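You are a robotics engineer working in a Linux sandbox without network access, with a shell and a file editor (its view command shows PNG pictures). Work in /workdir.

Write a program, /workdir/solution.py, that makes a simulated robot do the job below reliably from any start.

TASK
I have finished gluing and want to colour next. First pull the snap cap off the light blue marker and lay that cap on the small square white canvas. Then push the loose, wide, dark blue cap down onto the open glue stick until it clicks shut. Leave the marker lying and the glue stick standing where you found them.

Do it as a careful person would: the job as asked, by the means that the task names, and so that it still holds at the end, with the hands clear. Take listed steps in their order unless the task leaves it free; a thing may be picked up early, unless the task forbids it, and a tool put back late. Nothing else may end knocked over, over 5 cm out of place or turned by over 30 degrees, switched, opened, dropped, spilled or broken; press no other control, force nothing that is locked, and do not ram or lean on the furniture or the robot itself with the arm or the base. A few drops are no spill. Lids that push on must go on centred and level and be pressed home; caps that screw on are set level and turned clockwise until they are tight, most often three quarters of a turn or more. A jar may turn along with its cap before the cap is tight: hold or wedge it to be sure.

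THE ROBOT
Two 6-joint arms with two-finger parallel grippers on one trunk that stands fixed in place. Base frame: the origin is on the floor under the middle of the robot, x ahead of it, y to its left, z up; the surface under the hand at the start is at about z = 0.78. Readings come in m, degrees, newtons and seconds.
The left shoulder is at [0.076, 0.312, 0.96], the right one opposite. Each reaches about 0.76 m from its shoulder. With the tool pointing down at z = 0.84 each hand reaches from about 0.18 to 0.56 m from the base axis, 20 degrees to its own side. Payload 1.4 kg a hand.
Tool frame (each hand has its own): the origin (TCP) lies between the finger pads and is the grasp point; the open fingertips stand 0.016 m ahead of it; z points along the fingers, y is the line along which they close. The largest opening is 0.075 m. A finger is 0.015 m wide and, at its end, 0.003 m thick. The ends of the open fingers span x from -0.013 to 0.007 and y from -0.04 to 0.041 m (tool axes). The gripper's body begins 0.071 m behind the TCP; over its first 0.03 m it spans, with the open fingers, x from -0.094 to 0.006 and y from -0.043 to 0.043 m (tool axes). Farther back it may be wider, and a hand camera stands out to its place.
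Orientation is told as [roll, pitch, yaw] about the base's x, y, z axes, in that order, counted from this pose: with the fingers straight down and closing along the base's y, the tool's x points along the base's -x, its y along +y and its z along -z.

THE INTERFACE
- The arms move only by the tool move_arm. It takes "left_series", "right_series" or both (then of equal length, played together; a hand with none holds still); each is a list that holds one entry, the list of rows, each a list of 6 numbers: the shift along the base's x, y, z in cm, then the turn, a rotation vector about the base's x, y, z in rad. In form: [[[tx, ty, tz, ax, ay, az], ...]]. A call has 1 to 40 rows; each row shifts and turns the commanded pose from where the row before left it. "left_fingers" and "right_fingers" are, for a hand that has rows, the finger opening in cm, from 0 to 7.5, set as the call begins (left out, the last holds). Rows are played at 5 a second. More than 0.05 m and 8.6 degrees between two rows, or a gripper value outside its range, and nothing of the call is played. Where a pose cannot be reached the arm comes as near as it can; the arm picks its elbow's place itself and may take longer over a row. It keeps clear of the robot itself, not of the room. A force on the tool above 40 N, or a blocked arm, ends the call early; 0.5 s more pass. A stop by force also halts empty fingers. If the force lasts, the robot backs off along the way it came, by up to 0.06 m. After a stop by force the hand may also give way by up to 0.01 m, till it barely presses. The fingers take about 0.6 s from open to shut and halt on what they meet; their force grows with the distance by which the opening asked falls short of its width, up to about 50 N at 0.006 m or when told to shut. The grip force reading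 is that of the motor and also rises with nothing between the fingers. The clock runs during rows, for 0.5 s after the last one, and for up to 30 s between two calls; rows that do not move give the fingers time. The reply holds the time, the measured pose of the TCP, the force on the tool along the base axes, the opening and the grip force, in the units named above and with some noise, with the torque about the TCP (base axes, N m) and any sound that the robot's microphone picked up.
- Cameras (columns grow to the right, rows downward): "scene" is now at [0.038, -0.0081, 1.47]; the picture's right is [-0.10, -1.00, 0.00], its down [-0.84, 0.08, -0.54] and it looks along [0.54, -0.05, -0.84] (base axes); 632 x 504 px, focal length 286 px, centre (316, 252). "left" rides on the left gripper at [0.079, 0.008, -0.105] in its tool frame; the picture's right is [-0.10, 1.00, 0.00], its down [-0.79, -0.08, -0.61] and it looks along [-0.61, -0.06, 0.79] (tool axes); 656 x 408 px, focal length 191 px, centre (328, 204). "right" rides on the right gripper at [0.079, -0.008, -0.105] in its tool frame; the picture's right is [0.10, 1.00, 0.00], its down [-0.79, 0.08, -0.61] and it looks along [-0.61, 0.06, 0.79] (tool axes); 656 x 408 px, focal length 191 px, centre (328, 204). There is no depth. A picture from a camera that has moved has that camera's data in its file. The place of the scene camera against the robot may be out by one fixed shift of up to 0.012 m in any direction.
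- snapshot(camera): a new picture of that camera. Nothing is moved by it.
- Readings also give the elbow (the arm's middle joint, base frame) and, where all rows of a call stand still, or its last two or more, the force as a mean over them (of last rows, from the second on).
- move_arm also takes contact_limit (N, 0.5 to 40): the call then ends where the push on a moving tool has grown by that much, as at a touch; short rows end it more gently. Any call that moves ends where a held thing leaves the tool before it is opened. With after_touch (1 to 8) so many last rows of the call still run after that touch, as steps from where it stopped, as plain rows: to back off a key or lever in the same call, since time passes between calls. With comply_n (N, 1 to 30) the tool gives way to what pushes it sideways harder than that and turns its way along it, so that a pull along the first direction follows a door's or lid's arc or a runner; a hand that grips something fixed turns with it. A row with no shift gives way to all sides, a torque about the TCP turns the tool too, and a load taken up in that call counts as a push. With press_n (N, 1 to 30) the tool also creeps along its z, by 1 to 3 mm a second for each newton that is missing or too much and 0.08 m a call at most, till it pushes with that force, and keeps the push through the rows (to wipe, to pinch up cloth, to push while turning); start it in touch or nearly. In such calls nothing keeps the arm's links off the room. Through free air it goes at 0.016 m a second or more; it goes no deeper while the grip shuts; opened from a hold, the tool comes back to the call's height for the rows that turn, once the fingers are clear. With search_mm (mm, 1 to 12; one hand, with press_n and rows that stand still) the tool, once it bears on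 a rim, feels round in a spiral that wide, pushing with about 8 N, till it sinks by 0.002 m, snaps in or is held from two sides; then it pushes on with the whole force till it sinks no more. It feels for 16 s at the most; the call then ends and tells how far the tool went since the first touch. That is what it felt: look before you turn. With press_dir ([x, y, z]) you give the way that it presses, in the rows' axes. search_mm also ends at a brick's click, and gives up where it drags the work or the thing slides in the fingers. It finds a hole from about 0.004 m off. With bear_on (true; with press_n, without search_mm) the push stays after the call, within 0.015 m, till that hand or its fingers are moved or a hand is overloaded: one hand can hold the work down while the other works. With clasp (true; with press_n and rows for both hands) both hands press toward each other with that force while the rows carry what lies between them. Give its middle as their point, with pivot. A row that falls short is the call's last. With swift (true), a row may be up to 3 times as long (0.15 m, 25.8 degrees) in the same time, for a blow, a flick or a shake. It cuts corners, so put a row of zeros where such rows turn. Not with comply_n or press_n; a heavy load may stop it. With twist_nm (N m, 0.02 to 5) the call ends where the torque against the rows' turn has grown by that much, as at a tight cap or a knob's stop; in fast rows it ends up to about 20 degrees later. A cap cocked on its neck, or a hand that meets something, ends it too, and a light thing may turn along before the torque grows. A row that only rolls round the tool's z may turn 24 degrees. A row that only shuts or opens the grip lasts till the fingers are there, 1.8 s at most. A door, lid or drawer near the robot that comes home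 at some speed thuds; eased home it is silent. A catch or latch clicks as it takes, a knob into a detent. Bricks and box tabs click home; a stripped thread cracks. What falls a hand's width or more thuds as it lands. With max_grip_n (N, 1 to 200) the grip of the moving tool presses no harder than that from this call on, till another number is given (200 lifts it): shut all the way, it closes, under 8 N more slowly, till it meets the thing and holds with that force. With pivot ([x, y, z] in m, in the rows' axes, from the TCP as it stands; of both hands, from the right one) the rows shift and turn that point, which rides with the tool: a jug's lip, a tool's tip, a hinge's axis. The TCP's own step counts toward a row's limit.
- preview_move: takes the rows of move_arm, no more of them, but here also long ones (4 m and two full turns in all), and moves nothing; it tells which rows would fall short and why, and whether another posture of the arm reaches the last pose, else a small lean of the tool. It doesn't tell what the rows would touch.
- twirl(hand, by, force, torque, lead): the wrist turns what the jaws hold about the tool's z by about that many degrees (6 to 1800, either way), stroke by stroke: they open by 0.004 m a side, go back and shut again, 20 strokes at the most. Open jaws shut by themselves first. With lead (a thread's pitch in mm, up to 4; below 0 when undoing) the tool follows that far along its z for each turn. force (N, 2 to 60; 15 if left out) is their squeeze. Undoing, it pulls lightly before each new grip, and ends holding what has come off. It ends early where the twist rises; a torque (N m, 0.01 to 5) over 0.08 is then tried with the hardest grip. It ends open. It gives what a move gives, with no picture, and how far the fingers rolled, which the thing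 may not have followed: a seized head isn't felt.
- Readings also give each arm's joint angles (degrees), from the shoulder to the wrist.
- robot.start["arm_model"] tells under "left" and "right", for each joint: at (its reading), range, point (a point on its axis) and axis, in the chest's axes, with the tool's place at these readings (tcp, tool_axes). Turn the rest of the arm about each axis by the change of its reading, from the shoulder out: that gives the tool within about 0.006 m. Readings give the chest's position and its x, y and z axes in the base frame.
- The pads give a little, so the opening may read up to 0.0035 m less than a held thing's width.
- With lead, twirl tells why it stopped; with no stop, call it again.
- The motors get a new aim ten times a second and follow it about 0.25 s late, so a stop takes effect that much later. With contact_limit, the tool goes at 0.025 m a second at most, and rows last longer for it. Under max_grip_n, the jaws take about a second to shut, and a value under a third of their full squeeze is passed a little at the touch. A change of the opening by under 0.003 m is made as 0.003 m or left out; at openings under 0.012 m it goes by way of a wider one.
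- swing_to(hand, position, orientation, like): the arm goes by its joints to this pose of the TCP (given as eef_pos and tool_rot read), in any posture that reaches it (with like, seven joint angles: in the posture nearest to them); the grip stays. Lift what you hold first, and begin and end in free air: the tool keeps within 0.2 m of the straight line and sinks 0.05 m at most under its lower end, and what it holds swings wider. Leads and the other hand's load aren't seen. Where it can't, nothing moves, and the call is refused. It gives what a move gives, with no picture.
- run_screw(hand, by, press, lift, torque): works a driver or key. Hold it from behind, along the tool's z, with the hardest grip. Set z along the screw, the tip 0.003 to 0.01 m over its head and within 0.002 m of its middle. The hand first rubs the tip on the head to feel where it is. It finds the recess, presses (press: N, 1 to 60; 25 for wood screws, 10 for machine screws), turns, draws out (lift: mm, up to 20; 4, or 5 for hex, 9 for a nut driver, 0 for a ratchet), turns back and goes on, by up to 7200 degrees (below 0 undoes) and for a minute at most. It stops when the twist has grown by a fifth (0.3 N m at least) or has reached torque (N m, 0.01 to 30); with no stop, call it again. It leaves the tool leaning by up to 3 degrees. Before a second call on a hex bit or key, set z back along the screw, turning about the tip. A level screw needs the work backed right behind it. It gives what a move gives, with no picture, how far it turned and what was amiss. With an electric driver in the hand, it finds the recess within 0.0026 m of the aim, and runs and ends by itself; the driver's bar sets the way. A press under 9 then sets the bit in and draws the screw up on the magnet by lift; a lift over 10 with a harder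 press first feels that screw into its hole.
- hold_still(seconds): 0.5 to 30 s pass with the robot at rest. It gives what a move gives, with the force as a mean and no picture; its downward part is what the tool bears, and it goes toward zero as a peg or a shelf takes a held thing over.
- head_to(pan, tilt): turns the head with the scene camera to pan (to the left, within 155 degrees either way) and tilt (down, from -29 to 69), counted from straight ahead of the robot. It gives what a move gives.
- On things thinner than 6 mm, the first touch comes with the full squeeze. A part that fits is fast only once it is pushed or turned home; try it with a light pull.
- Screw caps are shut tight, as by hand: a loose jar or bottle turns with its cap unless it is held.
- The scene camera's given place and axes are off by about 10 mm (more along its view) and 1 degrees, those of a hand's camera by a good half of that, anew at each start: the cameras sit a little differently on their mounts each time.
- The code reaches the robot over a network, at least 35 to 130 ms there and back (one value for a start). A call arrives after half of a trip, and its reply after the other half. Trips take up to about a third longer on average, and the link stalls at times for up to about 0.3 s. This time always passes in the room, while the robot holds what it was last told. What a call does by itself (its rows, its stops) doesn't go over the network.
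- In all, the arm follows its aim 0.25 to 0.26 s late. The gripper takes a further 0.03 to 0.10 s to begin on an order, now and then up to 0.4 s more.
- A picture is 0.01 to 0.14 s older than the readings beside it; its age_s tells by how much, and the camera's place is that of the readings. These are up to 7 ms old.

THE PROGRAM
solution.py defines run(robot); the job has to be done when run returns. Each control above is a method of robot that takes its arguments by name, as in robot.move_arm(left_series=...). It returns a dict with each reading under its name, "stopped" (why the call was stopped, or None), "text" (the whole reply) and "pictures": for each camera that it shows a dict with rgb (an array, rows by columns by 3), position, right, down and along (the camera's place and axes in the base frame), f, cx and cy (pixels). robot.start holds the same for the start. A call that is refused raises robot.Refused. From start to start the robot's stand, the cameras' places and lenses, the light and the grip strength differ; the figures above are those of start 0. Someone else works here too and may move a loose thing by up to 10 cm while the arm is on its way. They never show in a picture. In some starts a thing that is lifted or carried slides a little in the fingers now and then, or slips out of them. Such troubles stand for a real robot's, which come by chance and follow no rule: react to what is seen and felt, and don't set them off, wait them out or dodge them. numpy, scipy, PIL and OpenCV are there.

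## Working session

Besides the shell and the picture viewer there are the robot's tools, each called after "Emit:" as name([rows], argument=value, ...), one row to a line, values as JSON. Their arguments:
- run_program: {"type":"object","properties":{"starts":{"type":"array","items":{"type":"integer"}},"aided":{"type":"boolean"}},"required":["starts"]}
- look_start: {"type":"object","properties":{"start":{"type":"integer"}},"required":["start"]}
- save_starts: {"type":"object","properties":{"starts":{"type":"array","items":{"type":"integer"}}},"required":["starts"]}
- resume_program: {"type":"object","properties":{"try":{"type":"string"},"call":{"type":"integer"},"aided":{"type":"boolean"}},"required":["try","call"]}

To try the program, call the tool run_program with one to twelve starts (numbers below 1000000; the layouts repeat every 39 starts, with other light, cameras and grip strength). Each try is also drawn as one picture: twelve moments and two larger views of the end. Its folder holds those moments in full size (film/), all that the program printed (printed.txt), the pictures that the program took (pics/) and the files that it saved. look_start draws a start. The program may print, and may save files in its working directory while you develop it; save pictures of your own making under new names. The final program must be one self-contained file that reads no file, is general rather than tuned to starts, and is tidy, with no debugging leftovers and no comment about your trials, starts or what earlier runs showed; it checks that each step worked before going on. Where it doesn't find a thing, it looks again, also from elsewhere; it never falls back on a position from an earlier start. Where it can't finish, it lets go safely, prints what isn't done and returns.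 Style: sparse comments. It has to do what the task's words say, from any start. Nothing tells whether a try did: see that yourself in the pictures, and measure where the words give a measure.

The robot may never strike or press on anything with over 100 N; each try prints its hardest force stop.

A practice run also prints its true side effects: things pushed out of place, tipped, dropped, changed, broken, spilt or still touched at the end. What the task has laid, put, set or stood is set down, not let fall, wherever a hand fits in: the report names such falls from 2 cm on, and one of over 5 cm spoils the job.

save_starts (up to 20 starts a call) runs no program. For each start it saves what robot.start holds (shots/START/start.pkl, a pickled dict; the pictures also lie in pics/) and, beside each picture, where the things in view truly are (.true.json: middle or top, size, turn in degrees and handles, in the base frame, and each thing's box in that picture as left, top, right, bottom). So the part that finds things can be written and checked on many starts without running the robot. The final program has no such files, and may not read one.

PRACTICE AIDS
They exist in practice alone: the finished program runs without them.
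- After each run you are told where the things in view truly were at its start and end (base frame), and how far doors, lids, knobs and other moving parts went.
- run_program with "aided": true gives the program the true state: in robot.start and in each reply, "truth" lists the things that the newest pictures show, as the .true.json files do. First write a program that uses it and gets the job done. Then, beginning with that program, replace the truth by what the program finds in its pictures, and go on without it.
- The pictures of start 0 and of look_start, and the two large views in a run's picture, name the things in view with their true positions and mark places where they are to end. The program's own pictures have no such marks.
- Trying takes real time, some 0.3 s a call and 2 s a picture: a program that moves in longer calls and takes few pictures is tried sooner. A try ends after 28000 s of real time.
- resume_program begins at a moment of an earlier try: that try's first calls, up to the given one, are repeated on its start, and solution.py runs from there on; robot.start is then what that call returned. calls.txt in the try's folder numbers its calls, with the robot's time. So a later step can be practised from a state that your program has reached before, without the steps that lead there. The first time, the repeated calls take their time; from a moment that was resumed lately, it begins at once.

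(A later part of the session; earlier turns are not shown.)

```bash
cd /workdir; cat dev/p1_core.py
```

```text
"""Uncap the marker, lay its cap on the canvas, then cap the glue stick.

The arms' readings are some degrees off, so every hand picture is fitted to the outlines of the
things in view. One filter keeps both the places of the things and the errors of arms and cameras.
"""
from collections import namedtuple
from itertools import product

import cv2
import numpy as np
from scipy import ndimage
from scipy.spatial import cKDTree
from scipy.spatial.transform import Rotation

TABLE = 0.78
EYE = np.eye(3)
UP = EYE[2]
DOWN = np.diag([-1.0, 1.0, -1.0])
HANDS = ("left", "right")

# Sizes, m.
CANVAS_HALF, CANVAS_HIGH = 0.063, 0.016
PEN_RADIUS, PEN_LENGTH, CAP_LENGTH = 0.0071, 0.1465, 0.034
LID_RADIUS, LID_HIGH = 0.01325, 0.0245
STICK_RADIUS, STICK_HIGH, STICK_SHOULDER = 0.0127, 0.0855, 0.07
TIP = np.array([0.006, 0.0017, 0.0155])
FINGER = np.array([[0.006, 0, 0.016], [-0.007, 0, 0.016], [0.006, 0.003, 0.016], [-0.007, 0.003, 0.016],
                   [-0.008, 0, -0.066], [-0.078, 0, -0.066], [-0.008, 0.024, -0.05], [-0.03, 0.034, -0.066],
                   [-0.07, 0.034, -0.066]])
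PALM = np.array(list(product((-0.094, 0.02), (-0.05, 0.05), (-0.071, -0.16))))
LENS = np.array(list(product((0.06, 0.098), (-0.028, 0.028), (-0.087, -0.13))))

# Colour weights by which the inside of an outline exceeds its outside.
BLUE, LILAC = np.array([-1.0, 0, 1]), np.array([0.3, -1, 0.7])
BRIGHT, DARK, EITHER = np.array([0.4, 0.4, 0.2]), np.array([-0.5, -0.5, 0]), np.zeros(3)

# Round things as sections along their own z: from, to, radius, colour, colours of the lower and upper rim.
SECTIONS = {
    "stick": [(0.001, 0.0099, 0.0125, DARK, BLUE, DARK), (0.0583, 0.067, STICK_RADIUS, DARK, DARK, DARK),
              (0.077, STICK_HIGH, 0.009, LILAC, LILAC, LILAC)],
    "lid": [(0.0, LID_HIGH, LID_RADIUS, BLUE, BLUE, BLUE)],
    "marker": [(0.0, PEN_LENGTH, PEN_RADIUS, BLUE, BLUE, BLUE)],
    "barrel": [(0.0, PEN_LENGTH - CAP_LENGTH, PEN_RADIUS, BLUE, BLUE, None)],
    "cap": [(0.0, CAP_LENGTH, PEN_RADIUS, BLUE, BLUE, BLUE)],
}
COLOUR = {"stick": "lilac", "lid": "navy", "marker": "sky", "barrel": "sky", "cap": "sky"}

Frame = namedtuple("Frame", "p R jac")


class Setback(Exception):
    """A step didn't work."""


def norm(v):
    return float(np.linalg.norm(v))


def unit(v):
    return v / max(norm(v), 1e-12)


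def turn(vector):
    return cv2.Rodrigues(np.asarray(vector, float))[0]


def turn_between(start, end):
    return Rotation.from_matrix(end @ start.T).as_rotvec()


def swing(a, b):
    """The shortest turn from direction a to direction b."""
    axis = np.cross(a, b)
    return turn(unit(axis) * np.arctan2(norm(axis), a @ b))


def skew(v):
    return np.array([[0, -v[2], v[1]], [v[2], 0, -v[0]], [-v[1], v[0], 0]])


def attitude(yaw, lean, roll=0.0):
    """Tool axes with the fingers leaning from straight down toward the heading yaw (degrees)."""
    return Rotation.from_euler("xyz", [roll, -lean, yaw], degrees=True).as_matrix() @ DOWN


def heading(v):
    return float(np.degrees(np.arctan2(v[1], v[0])))


def level(degrees):
    return np.array([np.cos(np.radians(degrees)), np.sin(np.radians(degrees)), 0.0])


def lying(axis):
    axis = level(heading(axis))
    return np.column_stack([np.cross(UP, axis), UP, axis])


def fingers(width):
    return [(FINGER + [0, width / 2, 0]) * [1, sign, 1] for sign in (-1, 1)]


def hand_points(p, R, width):
    """Points all over a hand at a pose."""
    shares = np.linspace(0, 1, 9)[:, None, None]
    points = []
    for part in fingers(width) + [PALM, LENS]:
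        first, second = np.triu_indices(len(part), 1)
        points.append((part[first] * shares + part[second] * (1 - shares)).reshape(-1, 3))
    return p + np.vstack(points) @ R.T


def outline(name, eye):
    """Edge samples of a thing seen from eye (its own frame): point, tangent, outward, colour."""
    rows = []
    if name == "canvas":
        for out in (EYE[0], EYE[1], -EYE[0], -EYE[1]):
            near, along = eye @ out > CANVAS_HALF, np.cross(UP, out)
            middle = out * (CANVAS_HALF + (0.0005 if near else -0.0004)) + UP * CANVAS_HIGH
            rows += [np.r_[middle + along * s, along, out, BRIGHT if near else EITHER]
                     for s in np.linspace(-0.055, 0.055, 14)]
        return np.array(rows)
    toward = unit(eye * [1, 1, 0])
    across = np.cross(UP, toward)
    slim = COLOUR[name] == "sky"
    for low, high, radius, colour, low_rim, high_rim in SECTIONS[name]:
        graze = np.arccos(min(radius / max(norm(eye[:2]), 1e-6), 0.95))
        count = int(np.clip((high - low) / (0.0015 if name == "lid" else 0.003), 3, 20))
        for angle in (graze, -graze):
            out = np.cos(angle) * toward + np.sin(angle) * across
            rows += [np.r_[out * radius + UP * z, UP, out, colour]
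                     for z in np.linspace(low + 0.0015, high - 0.0015, count)]
        for z, sign, rim in ((low, -1, low_rim), (high, 1, high_rim)):
            if rim is None:
                continue
            face_shows = rim is not DARK and (eye[2] - z) * sign > 0 and (name != "stick" or sign > 0)
            middle, span = (np.pi, np.pi - graze) if face_shows else (0.0, graze)
            for angle in middle + span * (np.linspace(-0.35, 0.35, 4) if slim else np.linspace(-0.8, 0.8, 14 if name == "lid" else 9)):
                out = np.cos(angle) * toward + np.sin(angle) * across
                rows.append(np.r_[out * radius * (0.9 if slim else 1) + UP * z, np.cross(UP, out), UP * sign, rim])
    return np.array(rows)


class Picture:
    """A white-balanced picture with colour masks."""

    def __init__(self, shot):
        raw = shot["rgb"].astype(np.float32)
        self.frame = Frame(np.array(shot["position"], float),
                           np.array([shot["right"], shot["down"], shot["along"]], float).T, None)
        self.f, self.centre = shot["f"], np.array([shot["cx"], shot["cy"]]) - 0.5
        self.size = np.array(raw.shape[1::-1])
        pixels = cv2.blur(raw, (3, 3))[::4, ::4].reshape(-1, 3)
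        pixels = pixels[(pixels.min(1) > 45) & (pixels.max(1) < 248)]
        chroma = np.log(pixels[:, [0, 2]] / pixels[:, [1]])
        cast = np.median(chroma, 0)
        for width in (0.12, 0.08, 0.06, 0.06):
            near = np.linalg.norm(chroma - cast, axis=1) < width
            cast = chroma[near].mean(0) if near.any() else cast
        rgb = raw * np.exp([-cast[0], 0, -cast[1]]).astype(np.float32)
        clipped = np.clip((raw.min(2, keepdims=True) - 200) / 40, 0, 1)
        self.rgb = rgb * (1 - clipped) + clipped * rgb.mean(2, keepdims=True)
        r, g, b = cv2.split(cv2.GaussianBlur(self.rgb, (0, 0), 0.7))
        excess = b - np.minimum(r, g)
        strength, hue = excess / (b + 25), (g - r) / np.maximum(excess, 1)
        self.masks = {"sky": (strength > 0.2) & (hue > 0.36) & (hue < 0.95) & (b > 50),
                      "navy": (strength > 0.25) & (hue > -0.12) & (hue <= 0.36),
                      "lilac": (strength > 0.13) & (hue < -0.15) & (hue > -0.95) & (b > 70)}
        self.grey = (r + g + b) / 3
        black = (self.grey < 0.42 * np.median(pixels)) & (strength < 0.15)
        self.black = cv2.morphologyEx(black.astype(np.uint8), cv2.MORPH_OPEN, np.ones((4, 4)))
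        self.hidden = cv2.dilate(self.black, np.ones((5, 5)))

    def project(self, camera, points):
        local = (points - camera.p) @ camera.R
        return self.centre + self.f * local[..., :2] / np.maximum(local[..., 2:], 1e-3)

    def on_plane(self, camera, pixels, z):
        flat = (np.asarray(pixels, float) - self.centre) / self.f
        rays = np.concatenate([flat, np.ones_like(flat[..., :1])], -1) @ camera.R.T
        return camera.p + rays * (z - camera.p[2]) / np.minimum(rays[..., 2:], -1e-3)

    def shows(self, pixels):
        inside = ((pixels > 3) & (pixels < self.size - 4)).all(-1)
        at = np.clip(np.round(pixels), 0, self.size - 1).astype(int)
        return inside & (self.hidden[at[..., 1], at[..., 0]] == 0)

    def sample(self, image, pixels):
        pixels = np.clip(pixels, -1e4, 1e4).astype(np.float32)
        return cv2.remap(image, pixels[..., 0], pixels[..., 1], cv2.INTER_LINEAR, borderMode=cv2.BORDER_REPLICATE)

    def edges(self, camera, thing, rows, reach):
        """Seeks each outline sample along its normal: found pixel, normal, in view, found."""
        points = thing.p + rows[:, :3] @ thing.R.T
        at = self.project(camera, points)
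        along = self.project(camera, points + 1e-4 * rows[:, 3:6] @ thing.R.T) - at
        along /= np.linalg.norm(along, axis=1, keepdims=True) + 1e-12
        normal = along[:, ::-1] * [1, -1]
        outward = self.project(camera, points + 1e-4 * rows[:, 6:9] @ thing.R.T) - at
        normal *= np.where((normal * outward).sum(1, keepdims=True) < 0, -1, 1)
        steps = np.arange(-round(2 * reach) - 4, round(2 * reach) + 5) / 2
        line = at[:, None] + normal[:, None] * steps[:, None]
        profile = sum(self.sample(self.rgb, line + k * along[:, None]) for k in (-1, 0, 1)) / 3
        fall = -2 * ndimage.gaussian_filter1d(profile, 1.5, axis=1, order=1, mode="nearest")
        colour = rows[:, 9:]
        fall = np.where(colour.any(1)[:, None], np.einsum("nsk,nk->ns", fall, colour), np.abs(fall @ BRIGHT))
        score = fall * np.exp(-0.5 * (steps / (0.8 * reach)) ** 2)
        crease = (colour == BRIGHT).all(1)
        score[crease] = np.where(fall[crease] > 4, 100 - steps, score[crease])
        score[:, 1:-1] *= (fall[:, 1:-1] >= fall[:, :-2]) & (fall[:, 1:-1] >= fall[:, 2:])
        row, best = np.arange(len(at)), score[:, 4:-4].argmax(1) + 4
        before, peak, after = (fall[row, best + k] for k in (-1, 0, 1))
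        offset = steps[best] + 0.25 * np.clip((before - after) / np.minimum(before - 2 * peak + after, -1e-6), -1, 1)
        found = at + normal * offset[:, None]
        in_view = self.shows(at) & ((points - camera.p) @ camera.R[:, 2] > 0.02)
        return found, normal, in_view, in_view & self.shows(found) & (score[row, best] > 0) & (peak > 3)

    def fingertips(self):
        """Pixels of the two open fingertips, or None."""
        left, top, zoom = 225, 140, 4
        grey = cv2.resize(self.grey[top:250, left:431], None, fx=zoom, fy=zoom, interpolation=cv2.INTER_CUBIC)
        black = np.percentile(grey[-80:], 10)
        tips = []
        for first in (0, grey.shape[1] // 2):
            half = grey[:, first:first + grey.shape[1] // 2]
            limit = (black + np.percentile(half[:160], 25)) / 2
            for _ in range(2):
                mask = cv2.morphologyEx((half < limit).astype(np.uint8), cv2.MORPH_OPEN, np.ones((5, 5)))
                labels = cv2.connectedComponents(mask)[1]
                foot = labels[-30:][labels[-30:] > 0]
                if not foot.size:
                    return None
                ys, xs = np.nonzero(labels == np.bincount(foot).argmax())
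                x, y = xs[ys < ys.min() + 8].mean(), ys.min()
                if y < 20 or np.ptp(xs[ys < y + 12]) > 9 * zoom:
                    return None
                around = half[y - 20:y + 40, max(int(x) - 24, 0):int(x) + 24]
                limit = (np.percentile(around, 8) + np.median(around[:12])) / 2
            tips.append([(x + first + 0.5) / zoom - 0.5 + left, y / zoom - 0.5 + top])
        return np.array(tips)

    def blobs(self, colour):
        count, labels, stats, _ = cv2.connectedComponentsWithStats(self.masks[colour].astype(np.uint8))
        return [np.argwhere(labels == k)[:, ::-1].astype(float) for k in range(1, count) if stats[k, 4] >= 6]

    def candidates(self, camera, name, near, radius):
        """Poses on the table, within radius of near, at which the picture shows the whole thing."""
        if name == "canvas":
            return self.squares(camera, near, radius)
        low, high, thick = SECTIONS[name][-1][:3]
        found = []
        for blob in self.blobs(COLOUR[name]):
            if COLOUR[name] == "sky":
                points = self.on_plane(camera, blob, max(near[2], TABLE + thick))
                middle = points.mean(0)
                if norm(middle - near) > radius + high:
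                    continue
                axis = np.linalg.svd(points - middle, full_matrices=False)[2][0]
                ends = np.percentile((points - middle) @ axis, [0.5, 99.5])
                if not 0.8 * high < ends[1] - ends[0] < 1.2 * high + 0.025:
                    continue
                middle = middle + axis * ends.mean()
                pose = Frame(middle - axis * high / 2, lying(axis), None)
            else:
                middle = self.on_plane(camera, blob.mean(0), TABLE + (low + high) / 2)
                pose = Frame(np.r_[middle[:2], TABLE], EYE, None)
            ring = [level(a) * thick + UP * z for a in range(0, 360, 30) for z in (low, high)]
            hull = cv2.convexHull(self.project(camera, pose.p + np.array(ring) @ pose.R.T).astype(np.float32))
            ratio = len(blob) / max(cv2.contourArea(hull), 1)
            if 0.4 < ratio < 2.3 and norm((middle - near)[:2]) < radius:
                found.append((abs(np.log(ratio)) + 4 * norm((middle - near)[:2]), pose))
        return [pose for _, pose in sorted(found, key=lambda entry: entry[0])]

    def squares(self, camera, near, radius):
        """Seeks a plain bright square of the canvas's size in a top view of its plane."""
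        cell = 0.002
        ticks = np.arange(-radius - 0.11, radius + 0.11, cell)
        grid = np.stack([*np.meshgrid(near[0] + ticks, near[1] + ticks, indexing="ij"),
                         np.full((len(ticks),) * 2, TABLE + CANVAS_HIGH)], -1)
        pixels = self.project(camera, grid)
        valid = self.shows(pixels) & ((grid - camera.p) @ camera.R[:, 2] > 0.02)
        top = np.log(self.sample(self.grey, pixels) + 10)
        rough = np.minimum(np.abs(top - cv2.GaussianBlur(top, (0, 0), 3)), 0.05)
        u, v = np.meshgrid(*[np.arange(-53, 54) * cell] * 2, indexing="ij")

        def mean(image, where):
            return cv2.filter2D(image.astype(np.float32), -1, (where / where.sum()).astype(np.float32))

        best = (0.03, None)
        for yaw in range(-45, 45, 5):
            c, s, _ = level(yaw)
            a, b = c * u + s * v, c * v - s * u
            inner = np.maximum(np.abs(a), np.abs(b)) < CANVAS_HALF - 0.012
            face, steps = mean(top, inner), []
            for out, along in ((a, b), (-a, b), (b, a), (-b, a)):
                side, beyond = np.abs(along) < CANVAS_HALF - 0.008, out - CANVAS_HALF
                inside, outside = side & (np.abs(beyond + 0.006) < 0.005), side & (np.abs(beyond - 0.006) < 0.005)
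                step = np.minimum(mean(top, inside), face) - mean(top, outside)
                steps.append(np.where(mean(valid, inside | outside) > 0.7, step, -1))
            score = np.min(steps, 0) + 0.2 * np.mean(steps, 0) - 4 * mean(rough, inner)
            score[np.linalg.norm(grid[..., :2] - near[:2], axis=2) > radius] = -1
            at = np.unravel_index(score.argmax(), score.shape)
< truncated lines 303-378 >
....trail)
        return self.bent(p, R, np.choose(self.sense.astype(int) + 1, [self.trail[0], kept, self.trail[1]]), q)

    def learn_trail(self):
        lead, span = self.joint_way(*self.aim, self.q), np.radians(0.4)
        moved = np.array([self.sense < 0, self.sense > 0])
        self.trail += 0.5 * moved * (np.clip(lead, self.TRAIL - span, self.TRAIL + span) - self.trail)
        # More than friction explains means that the aim isn't where it was reckoned to be.
        plausible = np.clip(lead, self.TRAIL[0] - 2 * span, self.TRAIL[1] + 2 * span)
        if (plausible != lead).any():
            self.aim = self.bent(self.p, self.R, plausible, self.q)

    def error_basis(self, q):
        """Twist of the tool for each error: joint zeros, shift and turn of the shoulder, slop."""
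        p, _, jac = self.forward(q)
        return np.hstack([jac, np.block([[EYE, -skew(p - self.points[0])], [0 * EYE, EYE]]), np.eye(6)])


class World:
    """Iterated Kalman filter over the errors of arms and hand cameras and the poses of the things."""

    ARM = np.r_[np.radians([0.8, 1.2, 1.2, 3, 2, 2.5]), 0.012, 0.006, 0.005, np.radians([0.6, 0.6, 0.3])]
    SLOP = np.r_[[0.0013] * 3, np.radians([0.22] * 3)]
    STANDING = np.array([0.03, 0.03, 1e-4, 0.002, 0.002, 0.15])
    LYING = np.array([0.03, 2e-4, 0.03, 0.002, 0.15, 1e-3])

    def __init__(self, start):
        self.arms = {hand: Arm(start, hand) for hand in HANDS}
        sizes = [(hand + part, size) for hand in HANDS for part, size in (("", 18), (" lens", 6))]
        self.slots, count = {}, 0
        for name, size in sizes + [(name, 6) for name in ("canvas", *SECTIONS)]:
            self.slots[name], count = slice(count, count + size), count + size
        self.x, self.P = np.zeros(count), np.eye(count)
        self.things = {}
        for hand in HANDS:
            self.reset(hand, np.r_[self.ARM, self.SLOP])
            self.reset(hand + " lens", np.r_[[0.01] * 3, np.radians([0.5] * 3)])

    def reset(self, name, spread):
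        slot = self.slots[name]
        self.x[slot], self.P[slot], self.P[:, slot] = 0, 0, 0
        self.P[slot, slot] = np.diag(np.square(spread))

    def loosen(self, name, spread):
        self.P[self.slots[name], self.slots[name]] += np.diag(np.square(spread))

    def read(self, reply):
        for hand, arm in self.arms.items():
            p, R = arm.p, arm.R
            arm.read(reply)
            way = norm(arm.p - p) + 0.15 * norm(turn_between(R, arm.R))
            keep, slop = np.exp(-way / 0.08), slice(self.slots[hand].stop - 6, self.slots[hand].stop)
            self.x[slop] *= keep
            self.P[slop] *= keep
            self.P[:, slop] *= keep
            self.P[slop, slop] += np.diag(self.SLOP ** 2) * (1 - keep ** 2)

    def put(self, name, p, R, spread=None, hand=None):
        """Sets a thing's pose anew, on the table or riding in a hand."""
        if hand:
            tool = self.tool(hand)
            p, R = tool.R.T @ (p - tool.p), tool.R.T @ R
        if spread is None:
            spread = self.LYING if COLOUR.get(name) == "sky" else self.STANDING
        self.things[name] = (hand, np.array(p, float), R)
        self.reset(name, spread)

    def tool(self, hand):
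        arm, jac = self.arms[hand], np.zeros((6, len(self.x)))
        jac[:, self.slots[hand]] = arm.basis
        twist = jac @ self.x + arm.basis[:, :6] @ arm.play
        return Frame(arm.p + twist[:3], turn(twist[3:]) @ arm.R, jac)

    def attached(self, parent, p, R, name):
        slot, axes = self.slots[name], parent.R @ R
        offset, jac = parent.R @ p + axes @ self.x[slot][:3], parent.jac.copy()
        jac[:3] -= skew(offset) @ jac[3:]
        jac[:, slot] += np.kron(np.eye(2), axes)
        return Frame(parent.p + offset, axes @ turn(self.x[slot][3:]), jac)

    def camera(self, hand):
        return self.attached(self.tool(hand), *self.arms[hand].lens, hand + " lens")

    def thing(self, name):
        hand, p, R = self.things[name]
        parent = self.tool(hand) if hand else Frame(np.zeros(3), EYE, np.zeros((6, len(self.x))))
        return self.attached(parent, p, R, name)

    def middle(self, name):
        pose = self.thing(name)
        return pose.p + pose.R[:, 2] * (0 if name == "canvas" else SECTIONS[name][-1][1] / 2)

    def load(self, hand):
        return next((name for name, entry in self.things.items() if entry[0] == hand), None)

    def hand_over(self, name, spread, hand=None):
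        self.put(name, *self.thing(name)[:2], spread, hand)

    def gap(self, points, skip=()):
        """How far points stay from the things on the table."""
        gaps = [1.0]
        for name in set(self.things) - set(skip):
            thing = self.thing(name)
            if self.things[name][0]:
                continue
            if name == "canvas":
                local = (points - thing.p) @ thing.R
                beside = np.abs(local[:, :2]).max(1) - CANVAS_HALF
                gaps.append(beside[local[:, 2] < CANVAS_HIGH - 0.003].min(initial=1))
                continue
            radius, axis = SECTIONS[name][0][2], thing.R[:, 2] * SECTIONS[name][-1][1]
            away = (points - thing.p)[:, :2]
            along = np.clip(away @ axis[:2] / max(axis[:2] @ axis[:2], 1e-9), 0, 1)
            beside = np.linalg.norm(away - np.outer(along, axis[:2]), axis=1) - radius
            top = thing.p[2] + max(axis[2], 0) + radius * norm(unit(axis)[:2])
            gaps.append(np.maximum(beside, points[:, 2] - top).min())
        return min(gaps)

    def reading_for(self, hand, p, R):
        """What the arm reads when its tool truly has this pose."""
        arm, errors = self.arms[hand], self.x[self.slots[hand]].copy()
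        errors[12:] *= np.exp(-norm(p - self.tool(hand).p) / 0.08)
        read = p, R
        for _ in range(2):
            basis = arm.error_basis(arm.solve(*read, margin=0)[0])
            twist = basis @ errors + basis[:, :6] @ arm.play
            read = p - twist[:3], turn(-twist[3:]) @ R
        return read

    def residuals(self, picture, camera, body, local, pixels, normals):
        """Misfits along the normals of a body's points against pixels, and their derivatives."""
        points = body.p + local @ body.R.T
        seen = (points - camera.p) @ camera.R
        depth = np.maximum(seen[:, 2:], 0.01)
        slope = np.c_[normals, -(normals * seen[:, :2]).sum(1, keepdims=True) / depth] * picture.f / depth
        slope = slope @ camera.R.T
        jac = (np.c_[slope, np.cross(points - body.p, slope)] @ body.jac
               - np.c_[slope, np.cross(points - camera.p, slope)] @ camera.jac)
        return ((picture.project(camera, points) - pixels) * normals).sum(1), jac

    def pins(self, picture, hand, body, local, pixels):
        return self.residuals(picture, self.camera(hand), body, np.repeat(local, 2, 0), np.repeat(pixels, 2, 0),
                              np.tile(np.eye(2), (len(local), 1)))

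    def step(self, prior, terms):
        """One Gauss-Newton step from weighted terms; returns the covariance that they leave."""
        misfit, jac = np.concatenate([t[0] for t in terms]), np.vstack([t[1] for t in terms])
        covariance = np.linalg.solve(np.eye(len(self.x)) + self.P @ jac.T @ jac, self.P)
        self.x = prior + covariance @ jac.T @ (jac @ (self.x - prior) - misfit)
        return (covariance + covariance.T) / 2

    def fit_fingertips(self, hand, pixels, picture):
        half = self.arms[hand].width / 2 + TIP[1]
        local, prior = np.array([[TIP[0], -half, TIP[2]], [TIP[0], half, TIP[2]]]), self.x.copy()
        for _ in range(4):
            misfit, jac = self.pins(picture, hand, self.tool(hand), local, pixels)
            covariance = self.step(prior, [(misfit / 0.4, jac / 0.4)])
        change = (self.x - prior)[self.slots[hand + " lens"]]
        spread = np.sqrt(np.diag(self.P)[self.slots[hand + " lens"]])
        if np.abs(misfit).max() > 1 or (np.abs(change) > 4 * spread).any():
            self.x = prior
            return False
        self.P = covariance
        return True

    def hide_fingers(self, hand, picture):
        camera = self.camera(hand)
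        for other, arm in self.arms.items():
            tool = self.tool(other)
            for finger in fingers(arm.width):
                points = tool.p + finger @ tool.R.T
                if ((points - camera.p) @ camera.R[:, 2]).min() > 0.01:
                    hull = cv2.convexHull(np.round(picture.project(camera, points)).astype(np.int32))
                    cv2.fillConvexPoly(picture.hidden, hull, 1)
                    cv2.polylines(picture.hidden, [hull], True, 1, 2)

    def anchors(self, name):
        if name == "canvas":
            return np.array([level(a) * CANVAS_HALF * 2 ** 0.5 + UP * CANVAS_HIGH for a in range(45, 360, 90)])
        low, high = SECTIONS[name][-1][:2]
        return np.outer([low, high] if COLOUR[name] == "sky" else [(low + high) / 2], UP)

    def matched(self, name, pose):
        """Of the poses that look the same, the one nearest to what is known."""
        if name not in self.things:
            return pose
        known = self.thing(name)
        if name == "canvas":
            quarters = round((heading(known.R[:, 0]) - heading(pose.R[:, 0])) / 90)
            return Frame(pose.p, turn(UP * quarters * np.pi / 2) @ pose.R, None)
        if known.R[:, 2] @ pose.R[:, 2] < 0 and COLOUR[name] == "sky":
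            return Frame(pose.p + pose.R[:, 2] * SECTIONS[name][0][1], lying(-pose.R[:, 2]), None)
        return pose

    def sight(self, hand, picture, name, pose):
        """Pixels that pin a thing found at pose; if it isn't where it was, it is set anew."""
        camera, local = self.camera(hand), self.anchors(name)
        pixels = picture.project(camera, pose.p + local @ pose.R.T)
        noise = 2 + (0.005 if len(local) > 1 else 0.003) * picture.f / norm(pose.p - camera.p)
        misfit, jac = self.pins(picture, hand, self.thing(name), local, pixels)
        if misfit @ np.linalg.solve(jac @ self.P @ jac.T + noise ** 2 * np.eye(len(jac)), misfit) > 6:
            self.put(name, pose.p, pose.R)
        return local, pixels, noise

    def covered(self, name, eye, points):
        """Which points of a thing lie in or behind another thing."""
        hidden = np.zeros(len(points), bool)
        for other in set(self.things) - {name, "canvas"}:
            body, (_, high, radius) = self.thing(other), SECTIONS[other][-1][:3]
            radius, high = (STICK_RADIUS, STICK_SHOULDER - 0.002) if other == "stick" else (radius, high)
            start, rays = (eye - body.p) @ body.R, (points - eye) @ body.R
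            flat = np.maximum((rays[:, :2] ** 2).sum(1), 1e-12)
            nearest = -(rays[:, :2] @ start[:2]) / flat
            chord = nearest ** 2 - (start[:2] @ start[:2] - (radius + 0.001) ** 2) / flat
            half = np.sqrt(np.maximum(chord, 0))
            ends = np.sort((np.array([[-0.001], [high + 0.001]]) - start[2]) / (rays[:, 2] + 1e-12), 0)
            hidden |= np.maximum(nearest - half, ends[0]).clip(0) < np.minimum(nearest + half, ends[1]).clip(None, 1)
        return hidden

    def edge_term(self, hand, picture, name, reach):
        camera, body = self.camera(hand), self.thing(name)
        rows = outline(name, body.R.T @ (camera.p - body.p))
        pixels, normals, in_view, found = picture.edges(camera, body, rows, reach)
        bare = ~self.covered(name, camera.p, body.p + rows[:, :3] @ body.R.T)
        in_view, found = in_view & bare, found & bare
        misfit, jac = self.residuals(picture, camera, body, rows[found, :3], pixels[found], normals[found])
        weight = 1 / np.sqrt(1 + (misfit / (0.3 * reach)) ** 2) / (0.35 * reach)
        # Blur swells or shrinks a whole outline: that part of the misfit counts less.
        total = max(weight @ weight, 1e-9)
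        damp = (1 - 1 / np.sqrt(1 + 0.2 ** 2 * total)) / total
        whiten = (np.eye(len(weight)) - damp * np.outer(weight, weight)) * weight
        return (whiten @ misfit, whiten @ jac), int((np.abs(misfit) < 1).sum()), int(in_view.sum())

    def blur_of(self, hand, picture, name, covariance):
        """How uncertain a thing's place in the picture is, in pixels."""
        local = self.anchors(name)
        jac = self.pins(picture, hand, self.thing(name), local, np.zeros((len(local), 2)))[1]
        return float(np.sqrt(np.median(np.diag(jac @ covariance @ jac.T))))

    def fit(self, hand, picture, found):
        """Fits the outlines, leaving out things that disagree; returns the things confirmed."""
        before, names = (self.x.copy(), self.P.copy(), dict(self.things)), list(self.things)
        while True:
            self.x, self.P, self.things = before[0].copy(), before[1].copy(), dict(before[2])
            pinned = {name: self.sight(hand, picture, name, found[name]) for name in names if name in found}
            prior, covariance = self.x.copy(), self.P
            for _ in range(3 if pinned else 0):
                covariance = self.step(prior, [
                    [part / noise for part in self.pins(picture, hand, self.thing(name), local, pixels)]
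                    for name, (local, pixels, noise) in pinned.items()])
            tally, widest = {}, {}
            for reach in (10, 8, 6, 5, 4, 3, 2.5, 2, 2, 2):
                for name in set(names) - set(widest):
                    blur = self.blur_of(hand, picture, name, covariance)
                    if name in pinned or blur < 6:
                        widest[name] = 4 + 2 * blur
                terms = []
                for name in widest:
                    term, *tally[name] = self.edge_term(hand, picture, name, min(reach, widest[name]))
                    terms.append(term)
                covariance = self.step(prior, terms) if terms else covariance
            share = {name: fitting / in_view if fitting >= 14 else 0
                     for name, (fitting, in_view) in tally.items() if in_view or name in pinned}
            if min(share.values(), default=1) > 0.55:
                self.P = covariance
                return set(share)
            worst = min(share, key=share.get)
            names = [name for name in names if name != worst and share.get(name, 1) > 0.1]

    def observe(self, hand, picture, seek=()):
        """Fits a hand picture, searching it for those of seek that aren't where they were."""
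        self.hide_fingers(hand, picture)
        before = self.x.copy(), self.P.copy()
        seen, found = self.fit(hand, picture, {}), {}
        camera = self.camera(hand)
        for name in set(seek) - seen:
            if self.things[name][0]:
                continue
            for pose in picture.candidates(camera, name, self.middle(name), 0.15)[:1]:
                found[name] = self.matched(name, pose)
        if found:
            self.x, self.P = before
            seen = self.fit(hand, picture, found)
        return seen
```

```bash
cd /workdir; cat dev/p2_job.py
```

```text
class Hands:
    """Moving, looking, taking and setting down."""

    CLEAR = TABLE + 0.135
    HELD = np.array([0.002, 0.002, 0.002, 0.03, 0.03, 1e-3])

    def __init__(self, robot):
        self.robot = robot
        self.world = World(robot.start)
        self.arms = self.world.arms
        self.tips = {hand: [] for hand in HANDS}
        self.lost = set()
        self.heard = ""
        for hand in HANDS:
            self.calibrate(hand, Picture(robot.start["pictures"][hand]))

    def steer(self, goals, speed=0.15, rest=1, opening=None, **options):
        """Leads the arms' aims to their goals, easing in and out."""
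        ways = {hand: np.r_[p - self.arms[hand].aim[0], turn_between(self.arms[hand].aim[1], R)]
                for hand, (p, R) in goals.items()}
        length = max(max(norm(way[:3]), 0.25 * norm(way[3:])) for way in ways.values())
        count = int(np.clip(np.ceil(7.5 * length / speed), 1, 40 - rest))
        shares = np.diff(1 - np.cos(np.linspace(0, np.pi, count + 1))) / 2
        for hand, way in ways.items():
            rows = np.outer(np.r_[shares, np.zeros(rest)], way * [100, 100, 100, 1, 1, 1])
            options[hand + "_series"] = [rows.tolist()]
            if opening is not None:
                options[hand + "_fingers"] = 100 * opening
        reply = self.robot.move_arm(**options)
        self.world.read(reply)
        self.heard += "".join(line for line in reply["text"].splitlines() if line.startswith("heard"))
        for hand, goal in goals.items():
            arm = self.arms[hand]
            arm.aim = (arm.p, arm.R) if reply["stopped"] else goal
        self.check_holds()
        if reply["stopped"]:
            raise Setback("a move was stopped: %s" % reply["stopped"])

    def check_holds(self):
        for hand in HANDS:
            name = self.world.load(hand)
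            if name and self.arms[hand].width < SECTIONS[name][0][2]:
                self.world.hand_over(name, None)
                self.lost.add(name)
                raise Setback("the %s slipped out" % name)

    def go(self, hand, p, R, free=True, **options):
        arm = self.arms[hand]
        self.steer({hand: arm.aim_for(*self.world.reading_for(hand, p, R))}, **options)
        if free:
            arm.learn_trail()

    def settle(self, hand, p, R, within=0.0015):
        """Works off what friction leaves between the tool and a pose."""
        for _ in range(4):
            if norm((p - self.world.tool(hand).p) * [1, 1, 0.7]) < within:
                break
            self.go(hand, p, R, speed=0.02)

    def grip(self, hand, width, **options):
        self.steer({hand: self.arms[hand].aim}, opening=width, rest=6 if width == 0 else 3, **options)

    def rise(self, hand, z, **options):
        tool = self.world.tool(hand)
        if tool.p[2] < z - 0.008:
            self.go(hand, np.r_[tool.p[:2], z], tool.R, **options)

    def travel(self, hand, p, R, **options):
        """Goes to a pose over the top of what stands on the table."""
        self.rise(hand, self.CLEAR, rest=0)
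        if p[2] < self.CLEAR - 0.01:
            self.go(hand, np.r_[p[:2], self.CLEAR], R, rest=0, **options)
        self.go(hand, p, R, **options)

    def park(self, *hands):
        places = {hand: np.array([0.23, 0.36 if hand == "left" else -0.34, 0.99]) for hand in hands}
        away = [hand for hand in hands if norm(self.arms[hand].p - places[hand]) > 0.03 and not self.world.load(hand)]
        for hand in away:
            self.rise(hand, self.CLEAR, rest=0, speed=0.1)
        if away:
            self.steer({hand: (places[hand], attitude(0, 10)) for hand in away}, opening=0.075)

    def reachable(self, hand, poses):
        return all(self.arms[hand].solve(*self.world.reading_for(hand, p, R))[1] for p, R in poses)

    def room(self, hand, p, R, width, skip=()):
        """How far a hand at a pose stays from the things on the table and from the other hand."""
        points, other = hand_points(p, R, width), HANDS[hand == "left"]
        neighbour = cKDTree(hand_points(*self.world.tool(other)[:2], self.arms[other].width))
        return min(self.world.gap(points, skip), neighbour.query(points, distance_upper_bound=0.05)[0].min() - 0.01)

    @staticmethod
    def roomiest(options, what):
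        """Of (room, choice) in order of preference, the first with ample room, else the best."""
        best = (0.002, None)
        for option in options:
            best = max(best, option, key=lambda entry: entry[0])
            if best[0] > 0.012:
                break
        if best[1] is None:
            raise Setback("no room or reach to " + what)
        return best[1]

    def shoot(self, camera):
        return Picture(self.robot.snapshot(camera=camera)["pictures"][camera])

    def calibrate(self, hand, picture):
        """Places a hand's camera by the fingertips, once two pictures agree on them."""
        if self.tips[hand] is None or self.arms[hand].width < 0.073:
            return
        pixels = picture.fingertips()
        if pixels is None:
            return
        for earlier in self.tips[hand]:
            if np.abs(pixels - earlier).max() < 1 and self.world.fit_fingertips(hand, (pixels + earlier) / 2, picture):
                self.tips[hand] = None
                return
        self.tips[hand].append(pixels)

    def look(self, hand, *seek):
        picture = self.shoot(hand)
        self.calibrate(hand, picture)
        seen = self.world.observe(hand, picture, seek)
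        self.lost -= seen
        return seen

    def overview(self, *names):
        """Finds things with the head's camera."""
        missing = list(names)
        for pan, tilt in ((3, 53), (-20, 58), (25, 58), (0, 40)):
            self.world.read(self.robot.head_to(pan=pan, tilt=tilt))
            picture = self.shoot("scene")
            for name in list(missing):
                near = self.world.middle(name) if name in self.world.things else np.array([0.45, 0.05, TABLE])
                for pose in picture.candidates(picture.frame, name, np.r_[near[:2], TABLE], 0.38)[:1]:
                    if name == "marker" and name not in self.world.things and pose.R[0, 2] < 0:
                        pose = Frame(pose.p + pose.R[:, 2] * PEN_LENGTH, lying(-pose.R[:, 2]), None)
                    self.world.put(name, *self.world.matched(name, pose)[:2])
                    self.lost.discard(name)
                    missing.remove(name)
            if not missing:
                return
        raise Setback("can't see the " + ", ".join(missing))

    def vantage(self, hand, point, height, swerve=0.0):
        """A pose from which the hand's camera sees a point clear of the fingers."""
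        arm = self.arms[hand]
        for lean in range(8, 50, 6):
            R = attitude(0.7 * heading(point - arm.points[0]) + swerve, lean)
            ray = R @ arm.lens[1] @ [0, -0.46, 1]
            p = point + ray * height / ray[2] - R @ arm.lens[0]
            p[2] = max(p[2], self.CLEAR - 0.01)
            if self.reachable(hand, [(p, R)]):
                return p, R
        raise Setback("no view within reach")

    def survey(self, hand):
        """Lets an arm learn its errors from the canvas."""
        good = 0
        for height, swerve in ((0.24, 0), (0.2, -20), (0.22, 20), (0.27, 0), (0.25, -35)):
            self.travel(hand, *self.vantage(hand, self.world.middle("canvas"), height, swerve), opening=0.075)
            good += "canvas" in self.look(hand, *self.world.things)
            if good >= 2 and self.tips[hand] is None:
                return
        raise Setback("the %s hand can't get its bearings" % hand)

    def pinch(self, name, station, yaw, lean):
        """Tool pose that holds a thing station along its axis, the fingertips just above its underside."""
        thing, R = self.world.thing(name), attitude(yaw, lean)
        sag = 0.016 * -R[2, 2] + 0.006 * abs(R[2, 0])
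        point = thing.p + thing.R[:, 2] * station
        drop = station - 0.004 if name == "lid" else 0.0058
        return point - R[:, 2] * (sag - drop) / -R[2, 2], R

    def approach(self, hand, name, pose, opening):
        """Brings the open fingers round a thing, checking at each stage that it is still there."""
        for rise in (0.085, 0.03, 0.008, 0):
            p, R = pose()
            if rise > 0.05:
                self.travel(hand, p + UP * rise, R, opening=opening)
            else:
                self.go(hand, p + UP * rise, R, speed=0.05)
            if rise == 0:
                self.settle(hand, p, R)
            if name not in self.look(hand, name) and rise > 0:
                self.lost.add(name)
                raise Setback("the %s isn't where it was" % name)
            if norm(pose()[0] - p) > (0.02 if rise > 0.05 else 0.006):
                return False
        return True

    def take(self, hand, name, plan):
        """Grips a thing; plan gives the grasp: a function for its pose, and the opening."""
        for _ in range(4):
            if self.approach(hand, name, *plan()):
                break
        else:
            raise Setback("the %s keeps moving" % name)
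        self.close_on(hand, name)
        self.world.hand_over(name, self.HELD, hand)

    def close_on(self, hand, name):
        self.grip(hand, 0, max_grip_n=30 if name == "lid" else 200)
        if abs(self.arms[hand].width + 0.0005 - 2 * SECTIONS[name][0][2]) > 0.004:
            raise Setback("the fingers missed the " + name)

    def carry(self, hand, name, station, point, axis):
        """Tool pose that brings a held thing's station to point and its own z along axis."""
        tool, thing = self.world.tool(hand), self.world.thing(name)
        spin = turn(UP * np.radians(heading(axis) - heading(thing.R[:, 2]))) if abs(axis[2]) < 0.5 else EYE
        spin = swing(spin @ thing.R[:, 2], axis) @ spin
        return point + spin @ (tool.p - thing.p - thing.R[:, 2] * station), spin @ tool.R

    def check_load(self, hand):
        """Sees how a held thing now sits in the fingers."""
        name = self.world.load(hand)
        self.world.loosen(name, self.HELD)
        return name in self.look(hand)

    def release(self, hand):
        name = self.world.load(hand)
        self.world.hand_over(name, 2 * self.HELD)
        self.grip(hand, 2 * SECTIONS[name][0][2] + 0.024)

    def lay(self, hand, name, point, axis):
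        """Sets a held rod down with its middle at point, then looks at it."""
        half = SECTIONS[name][0][1] / 2
        self.go(hand, *self.carry(hand, name, half, np.r_[point[:2], TABLE + 0.04], axis), speed=0.1)
        self.check_load(hand)
        self.go(hand, *self.carry(hand, name, half, point + UP * 0.008, axis), speed=0.04)
        self.check_load(hand)
        self.go(hand, *self.carry(hand, name, half, point - UP * 0.005, axis), speed=0.02, free=False)
        self.release(hand)
        self.rise(hand, self.world.tool(hand).p[2] + 0.06, speed=0.06)
        if name not in self.look(hand, name):
            self.lost.add(name)
            raise Setback("can't see the %s where it was laid" % name)


class Job(Hands):
    def __init__(self, robot):
        super().__init__(robot)
        self.home = None

    def get_bearings(self):
        self.park(*HANDS)
        self.overview("canvas", "marker", "stick", "lid")
        self.survey("right")
        self.park("right")
        self.survey("left")

    def rod_grasp(self, hand, name, station, turns=(0,), leans=(28, 34, 22), skip=()):
        def options():
            for width, extra, lean in product((0.046, 0.03), turns, leans):
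                def pose(extra=extra, lean=lean):
                    return self.pinch(name, station, heading(self.world.thing(name).R[:, 2]) + extra, lean)
                p, R = pose()
                if self.reachable(hand, [(p, R), (p + UP * 0.085, R)]):
                    yield self.room(hand, p, R, width, (name, *skip)), (pose, width)
        return self.roomiest(options(), "take the " + name)

    def uncap(self):
        world = self.world
        if not world.load("left"):
            self.take("left", "marker", lambda: self.rod_grasp("left", "marker", 0.022))
            self.home = self.home or world.thing("marker")
        self.rise("left", TABLE + 0.05, speed=0.06)
        self.check_load("left")
        station = PEN_LENGTH - 0.016
        spot = world.middle("canvas") + UP * (CANVAS_HIGH + PEN_RADIUS + 0.016)
        self.go("left", *self.carry("left", "marker", station, spot, level(-90)), speed=0.1)
        self.check_load("left")
        while not self.approach("right", "marker", *self.rod_grasp("right", "marker", station, (180,))):
            pass
        self.close_on("right", "marker")
        axis = level(heading(world.thing("marker").R[:, 2]))
        before = norm(self.arms["right"].p - self.arms["left"].p)
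        for stretch in (0.028, 0.012, 0.012, 0.012, 0.012, 0.012):
            self.steer({hand: (self.arms[hand].aim[0] + axis * stretch * sign, self.arms[hand].aim[1])
                        for hand, sign in zip(HANDS, (-1, 1))}, speed=0.03)
            if self.arms["right"].width < PEN_RADIUS:
                raise Setback("the fingers slid off the cap")
            if norm(self.arms["right"].p - self.arms["left"].p) > before + 0.04:
                break
        else:
            raise Setback("the cap doesn't come off")
        world.things["barrel"] = world.things.pop("marker")
        world.hand_over("barrel", self.HELD, "left")
        tool = world.tool("right")
        axis = level(heading(tool.R[:, 2]) + 180)
        world.put("cap", tool.p + tool.R[:, 2] * 0.013 - axis * (CAP_LENGTH - 0.016), lying(axis), self.HELD, "right")

    def lay_cap(self):
        self.look("right", "canvas")
        spot = self.world.middle("canvas") + UP * (CANVAS_HIGH + PEN_RADIUS)
        self.lay("right", "cap", spot, level(heading(self.world.thing("cap").R[:, 2])))
        self.park("right")

    def return_barrel(self):
        axis = level(heading(self.home.R[:, 2]))
        spot = np.r_[self.home.p[:2], TABLE + PEN_RADIUS] + axis * (PEN_LENGTH - CAP_LENGTH) / 2
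        self.lay("left", "barrel", spot, axis)
        self.park("left")

    def lid_grasp(self):
        world, shoulder = self.world, self.arms["right"].points[0]
        stick = world.thing("stick").p

        def options():
            for lean in range(0, 42, 3):
                R = attitude(heading(stick - shoulder), lean)
                if self.reachable("right", [(stick + UP * z - R[:, 2] * 0.006, R) for z in (0.08, 0.125)]):
                    break
            for width, more, swerve in product((0.055, 0.04), (0, 6, 12), (0, 25, -25, 50, -50, 75, -75)):
                def pose(lean=lean + more, yaw=heading(world.middle("lid") - shoulder) + swerve):
                    return self.pinch("lid", 0.016, yaw, lean)
                p, R = pose()
                if lean + more < 42 and self.reachable("right", [(p, R), (p + UP * 0.11, R)]):
                    yield self.room("right", p, R, width, ("lid",)), (pose, width)
        return self.roomiest(options(), "take the lid")

    def over_stick(self, height):
        """Tool pose that holds the lid's rim level at that height on the stick's axis."""
        stick = self.world.thing("stick").p
        p, R = self.carry("right", "lid", 0, stick + UP * height, UP)
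        spin = turn(UP * np.radians(heading(stick - self.arms["right"].points[0]) + 90 - heading(R[:, 1])))
        return stick + spin @ (p - stick), spin @ R

    def lid_offset(self):
        return self.world.thing("lid").p - self.world.thing("stick").p

    def press(self):
        """Pushes straight down till the lid clicks, aiming so that the soft joints' give cancels."""
        arm = self.arms["right"]
        p, R = self.world.reading_for("right", *self.over_stick(self.lid_offset()[2]))
        lead = arm.joint_way(*arm.aim, arm.q)

        def push(force):
            p[2] = arm.p[2]
            lead[:] += 0.5 * arm.joint_way(p, R, arm.q)
            give = arm.forward(arm.q)[2][2] * force / arm.STIFFNESS
            self.steer({"right": arm.bent(p, R, lead - give, arm.q)}, speed=0.03)

        for force in (3, 6, 9, 12, 15, 18, 22, 26, 30):
            push(force)
            if self.clicked():
                break
        for share in (0.6, 0.3, 0):
            push(force * share)

    def clicked(self):
        return "snap" in self.heard or "click" in self.heard

    def close_stick(self):
        world = self.world
        if not world.load("right"):
            self.take("right", "lid", self.lid_grasp)
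        self.rise("right", TABLE + 0.04, speed=0.05)
        self.check_load("right")
        self.rise("right", TABLE + STICK_HIGH + 0.04, speed=0.08)
        self.go("right", *self.over_stick(STICK_HIGH + 0.018), speed=0.08)
        world.loosen("lid", self.HELD)
        self.look("right", "stick")
        stick = world.thing("stick").p
        yaw = heading(stick - self.arms["right"].points[0]) - 90
        self.travel("left", stick + UP * 0.115 - level(yaw) * 0.115, attitude(yaw, 35))
        self.look("left", "stick")
        self.go("right", *self.over_stick(STICK_HIGH + 0.007), speed=0.02)
        for _ in range(5):
            self.look("right")
            self.look("left")
            if norm(self.lid_offset()[:2]) < 0.0012:
                break
            self.settle("right", *self.over_stick(STICK_HIGH + 0.005), within=0.001)
        self.heard = ""
        self.go("right", *self.over_stick(0.080), speed=0.015)
        self.go("right", *self.over_stick(0.069), speed=0.015, free=False)
        self.look("left")
        self.press()
        self.release("right")
        tool = world.tool("right")
        self.go("right", tool.p - tool.R[:, 2] * 0.05, tool.R, speed=0.05)
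        self.look("left")
        self.look("right")
        self.park("left")
        self.park("right")

    def work(self):
        self.get_bearings()
        self.uncap()
        self.lay_cap()
        self.return_barrel()
        self.close_stick()


def run(robot):
    Job(robot).work()
```

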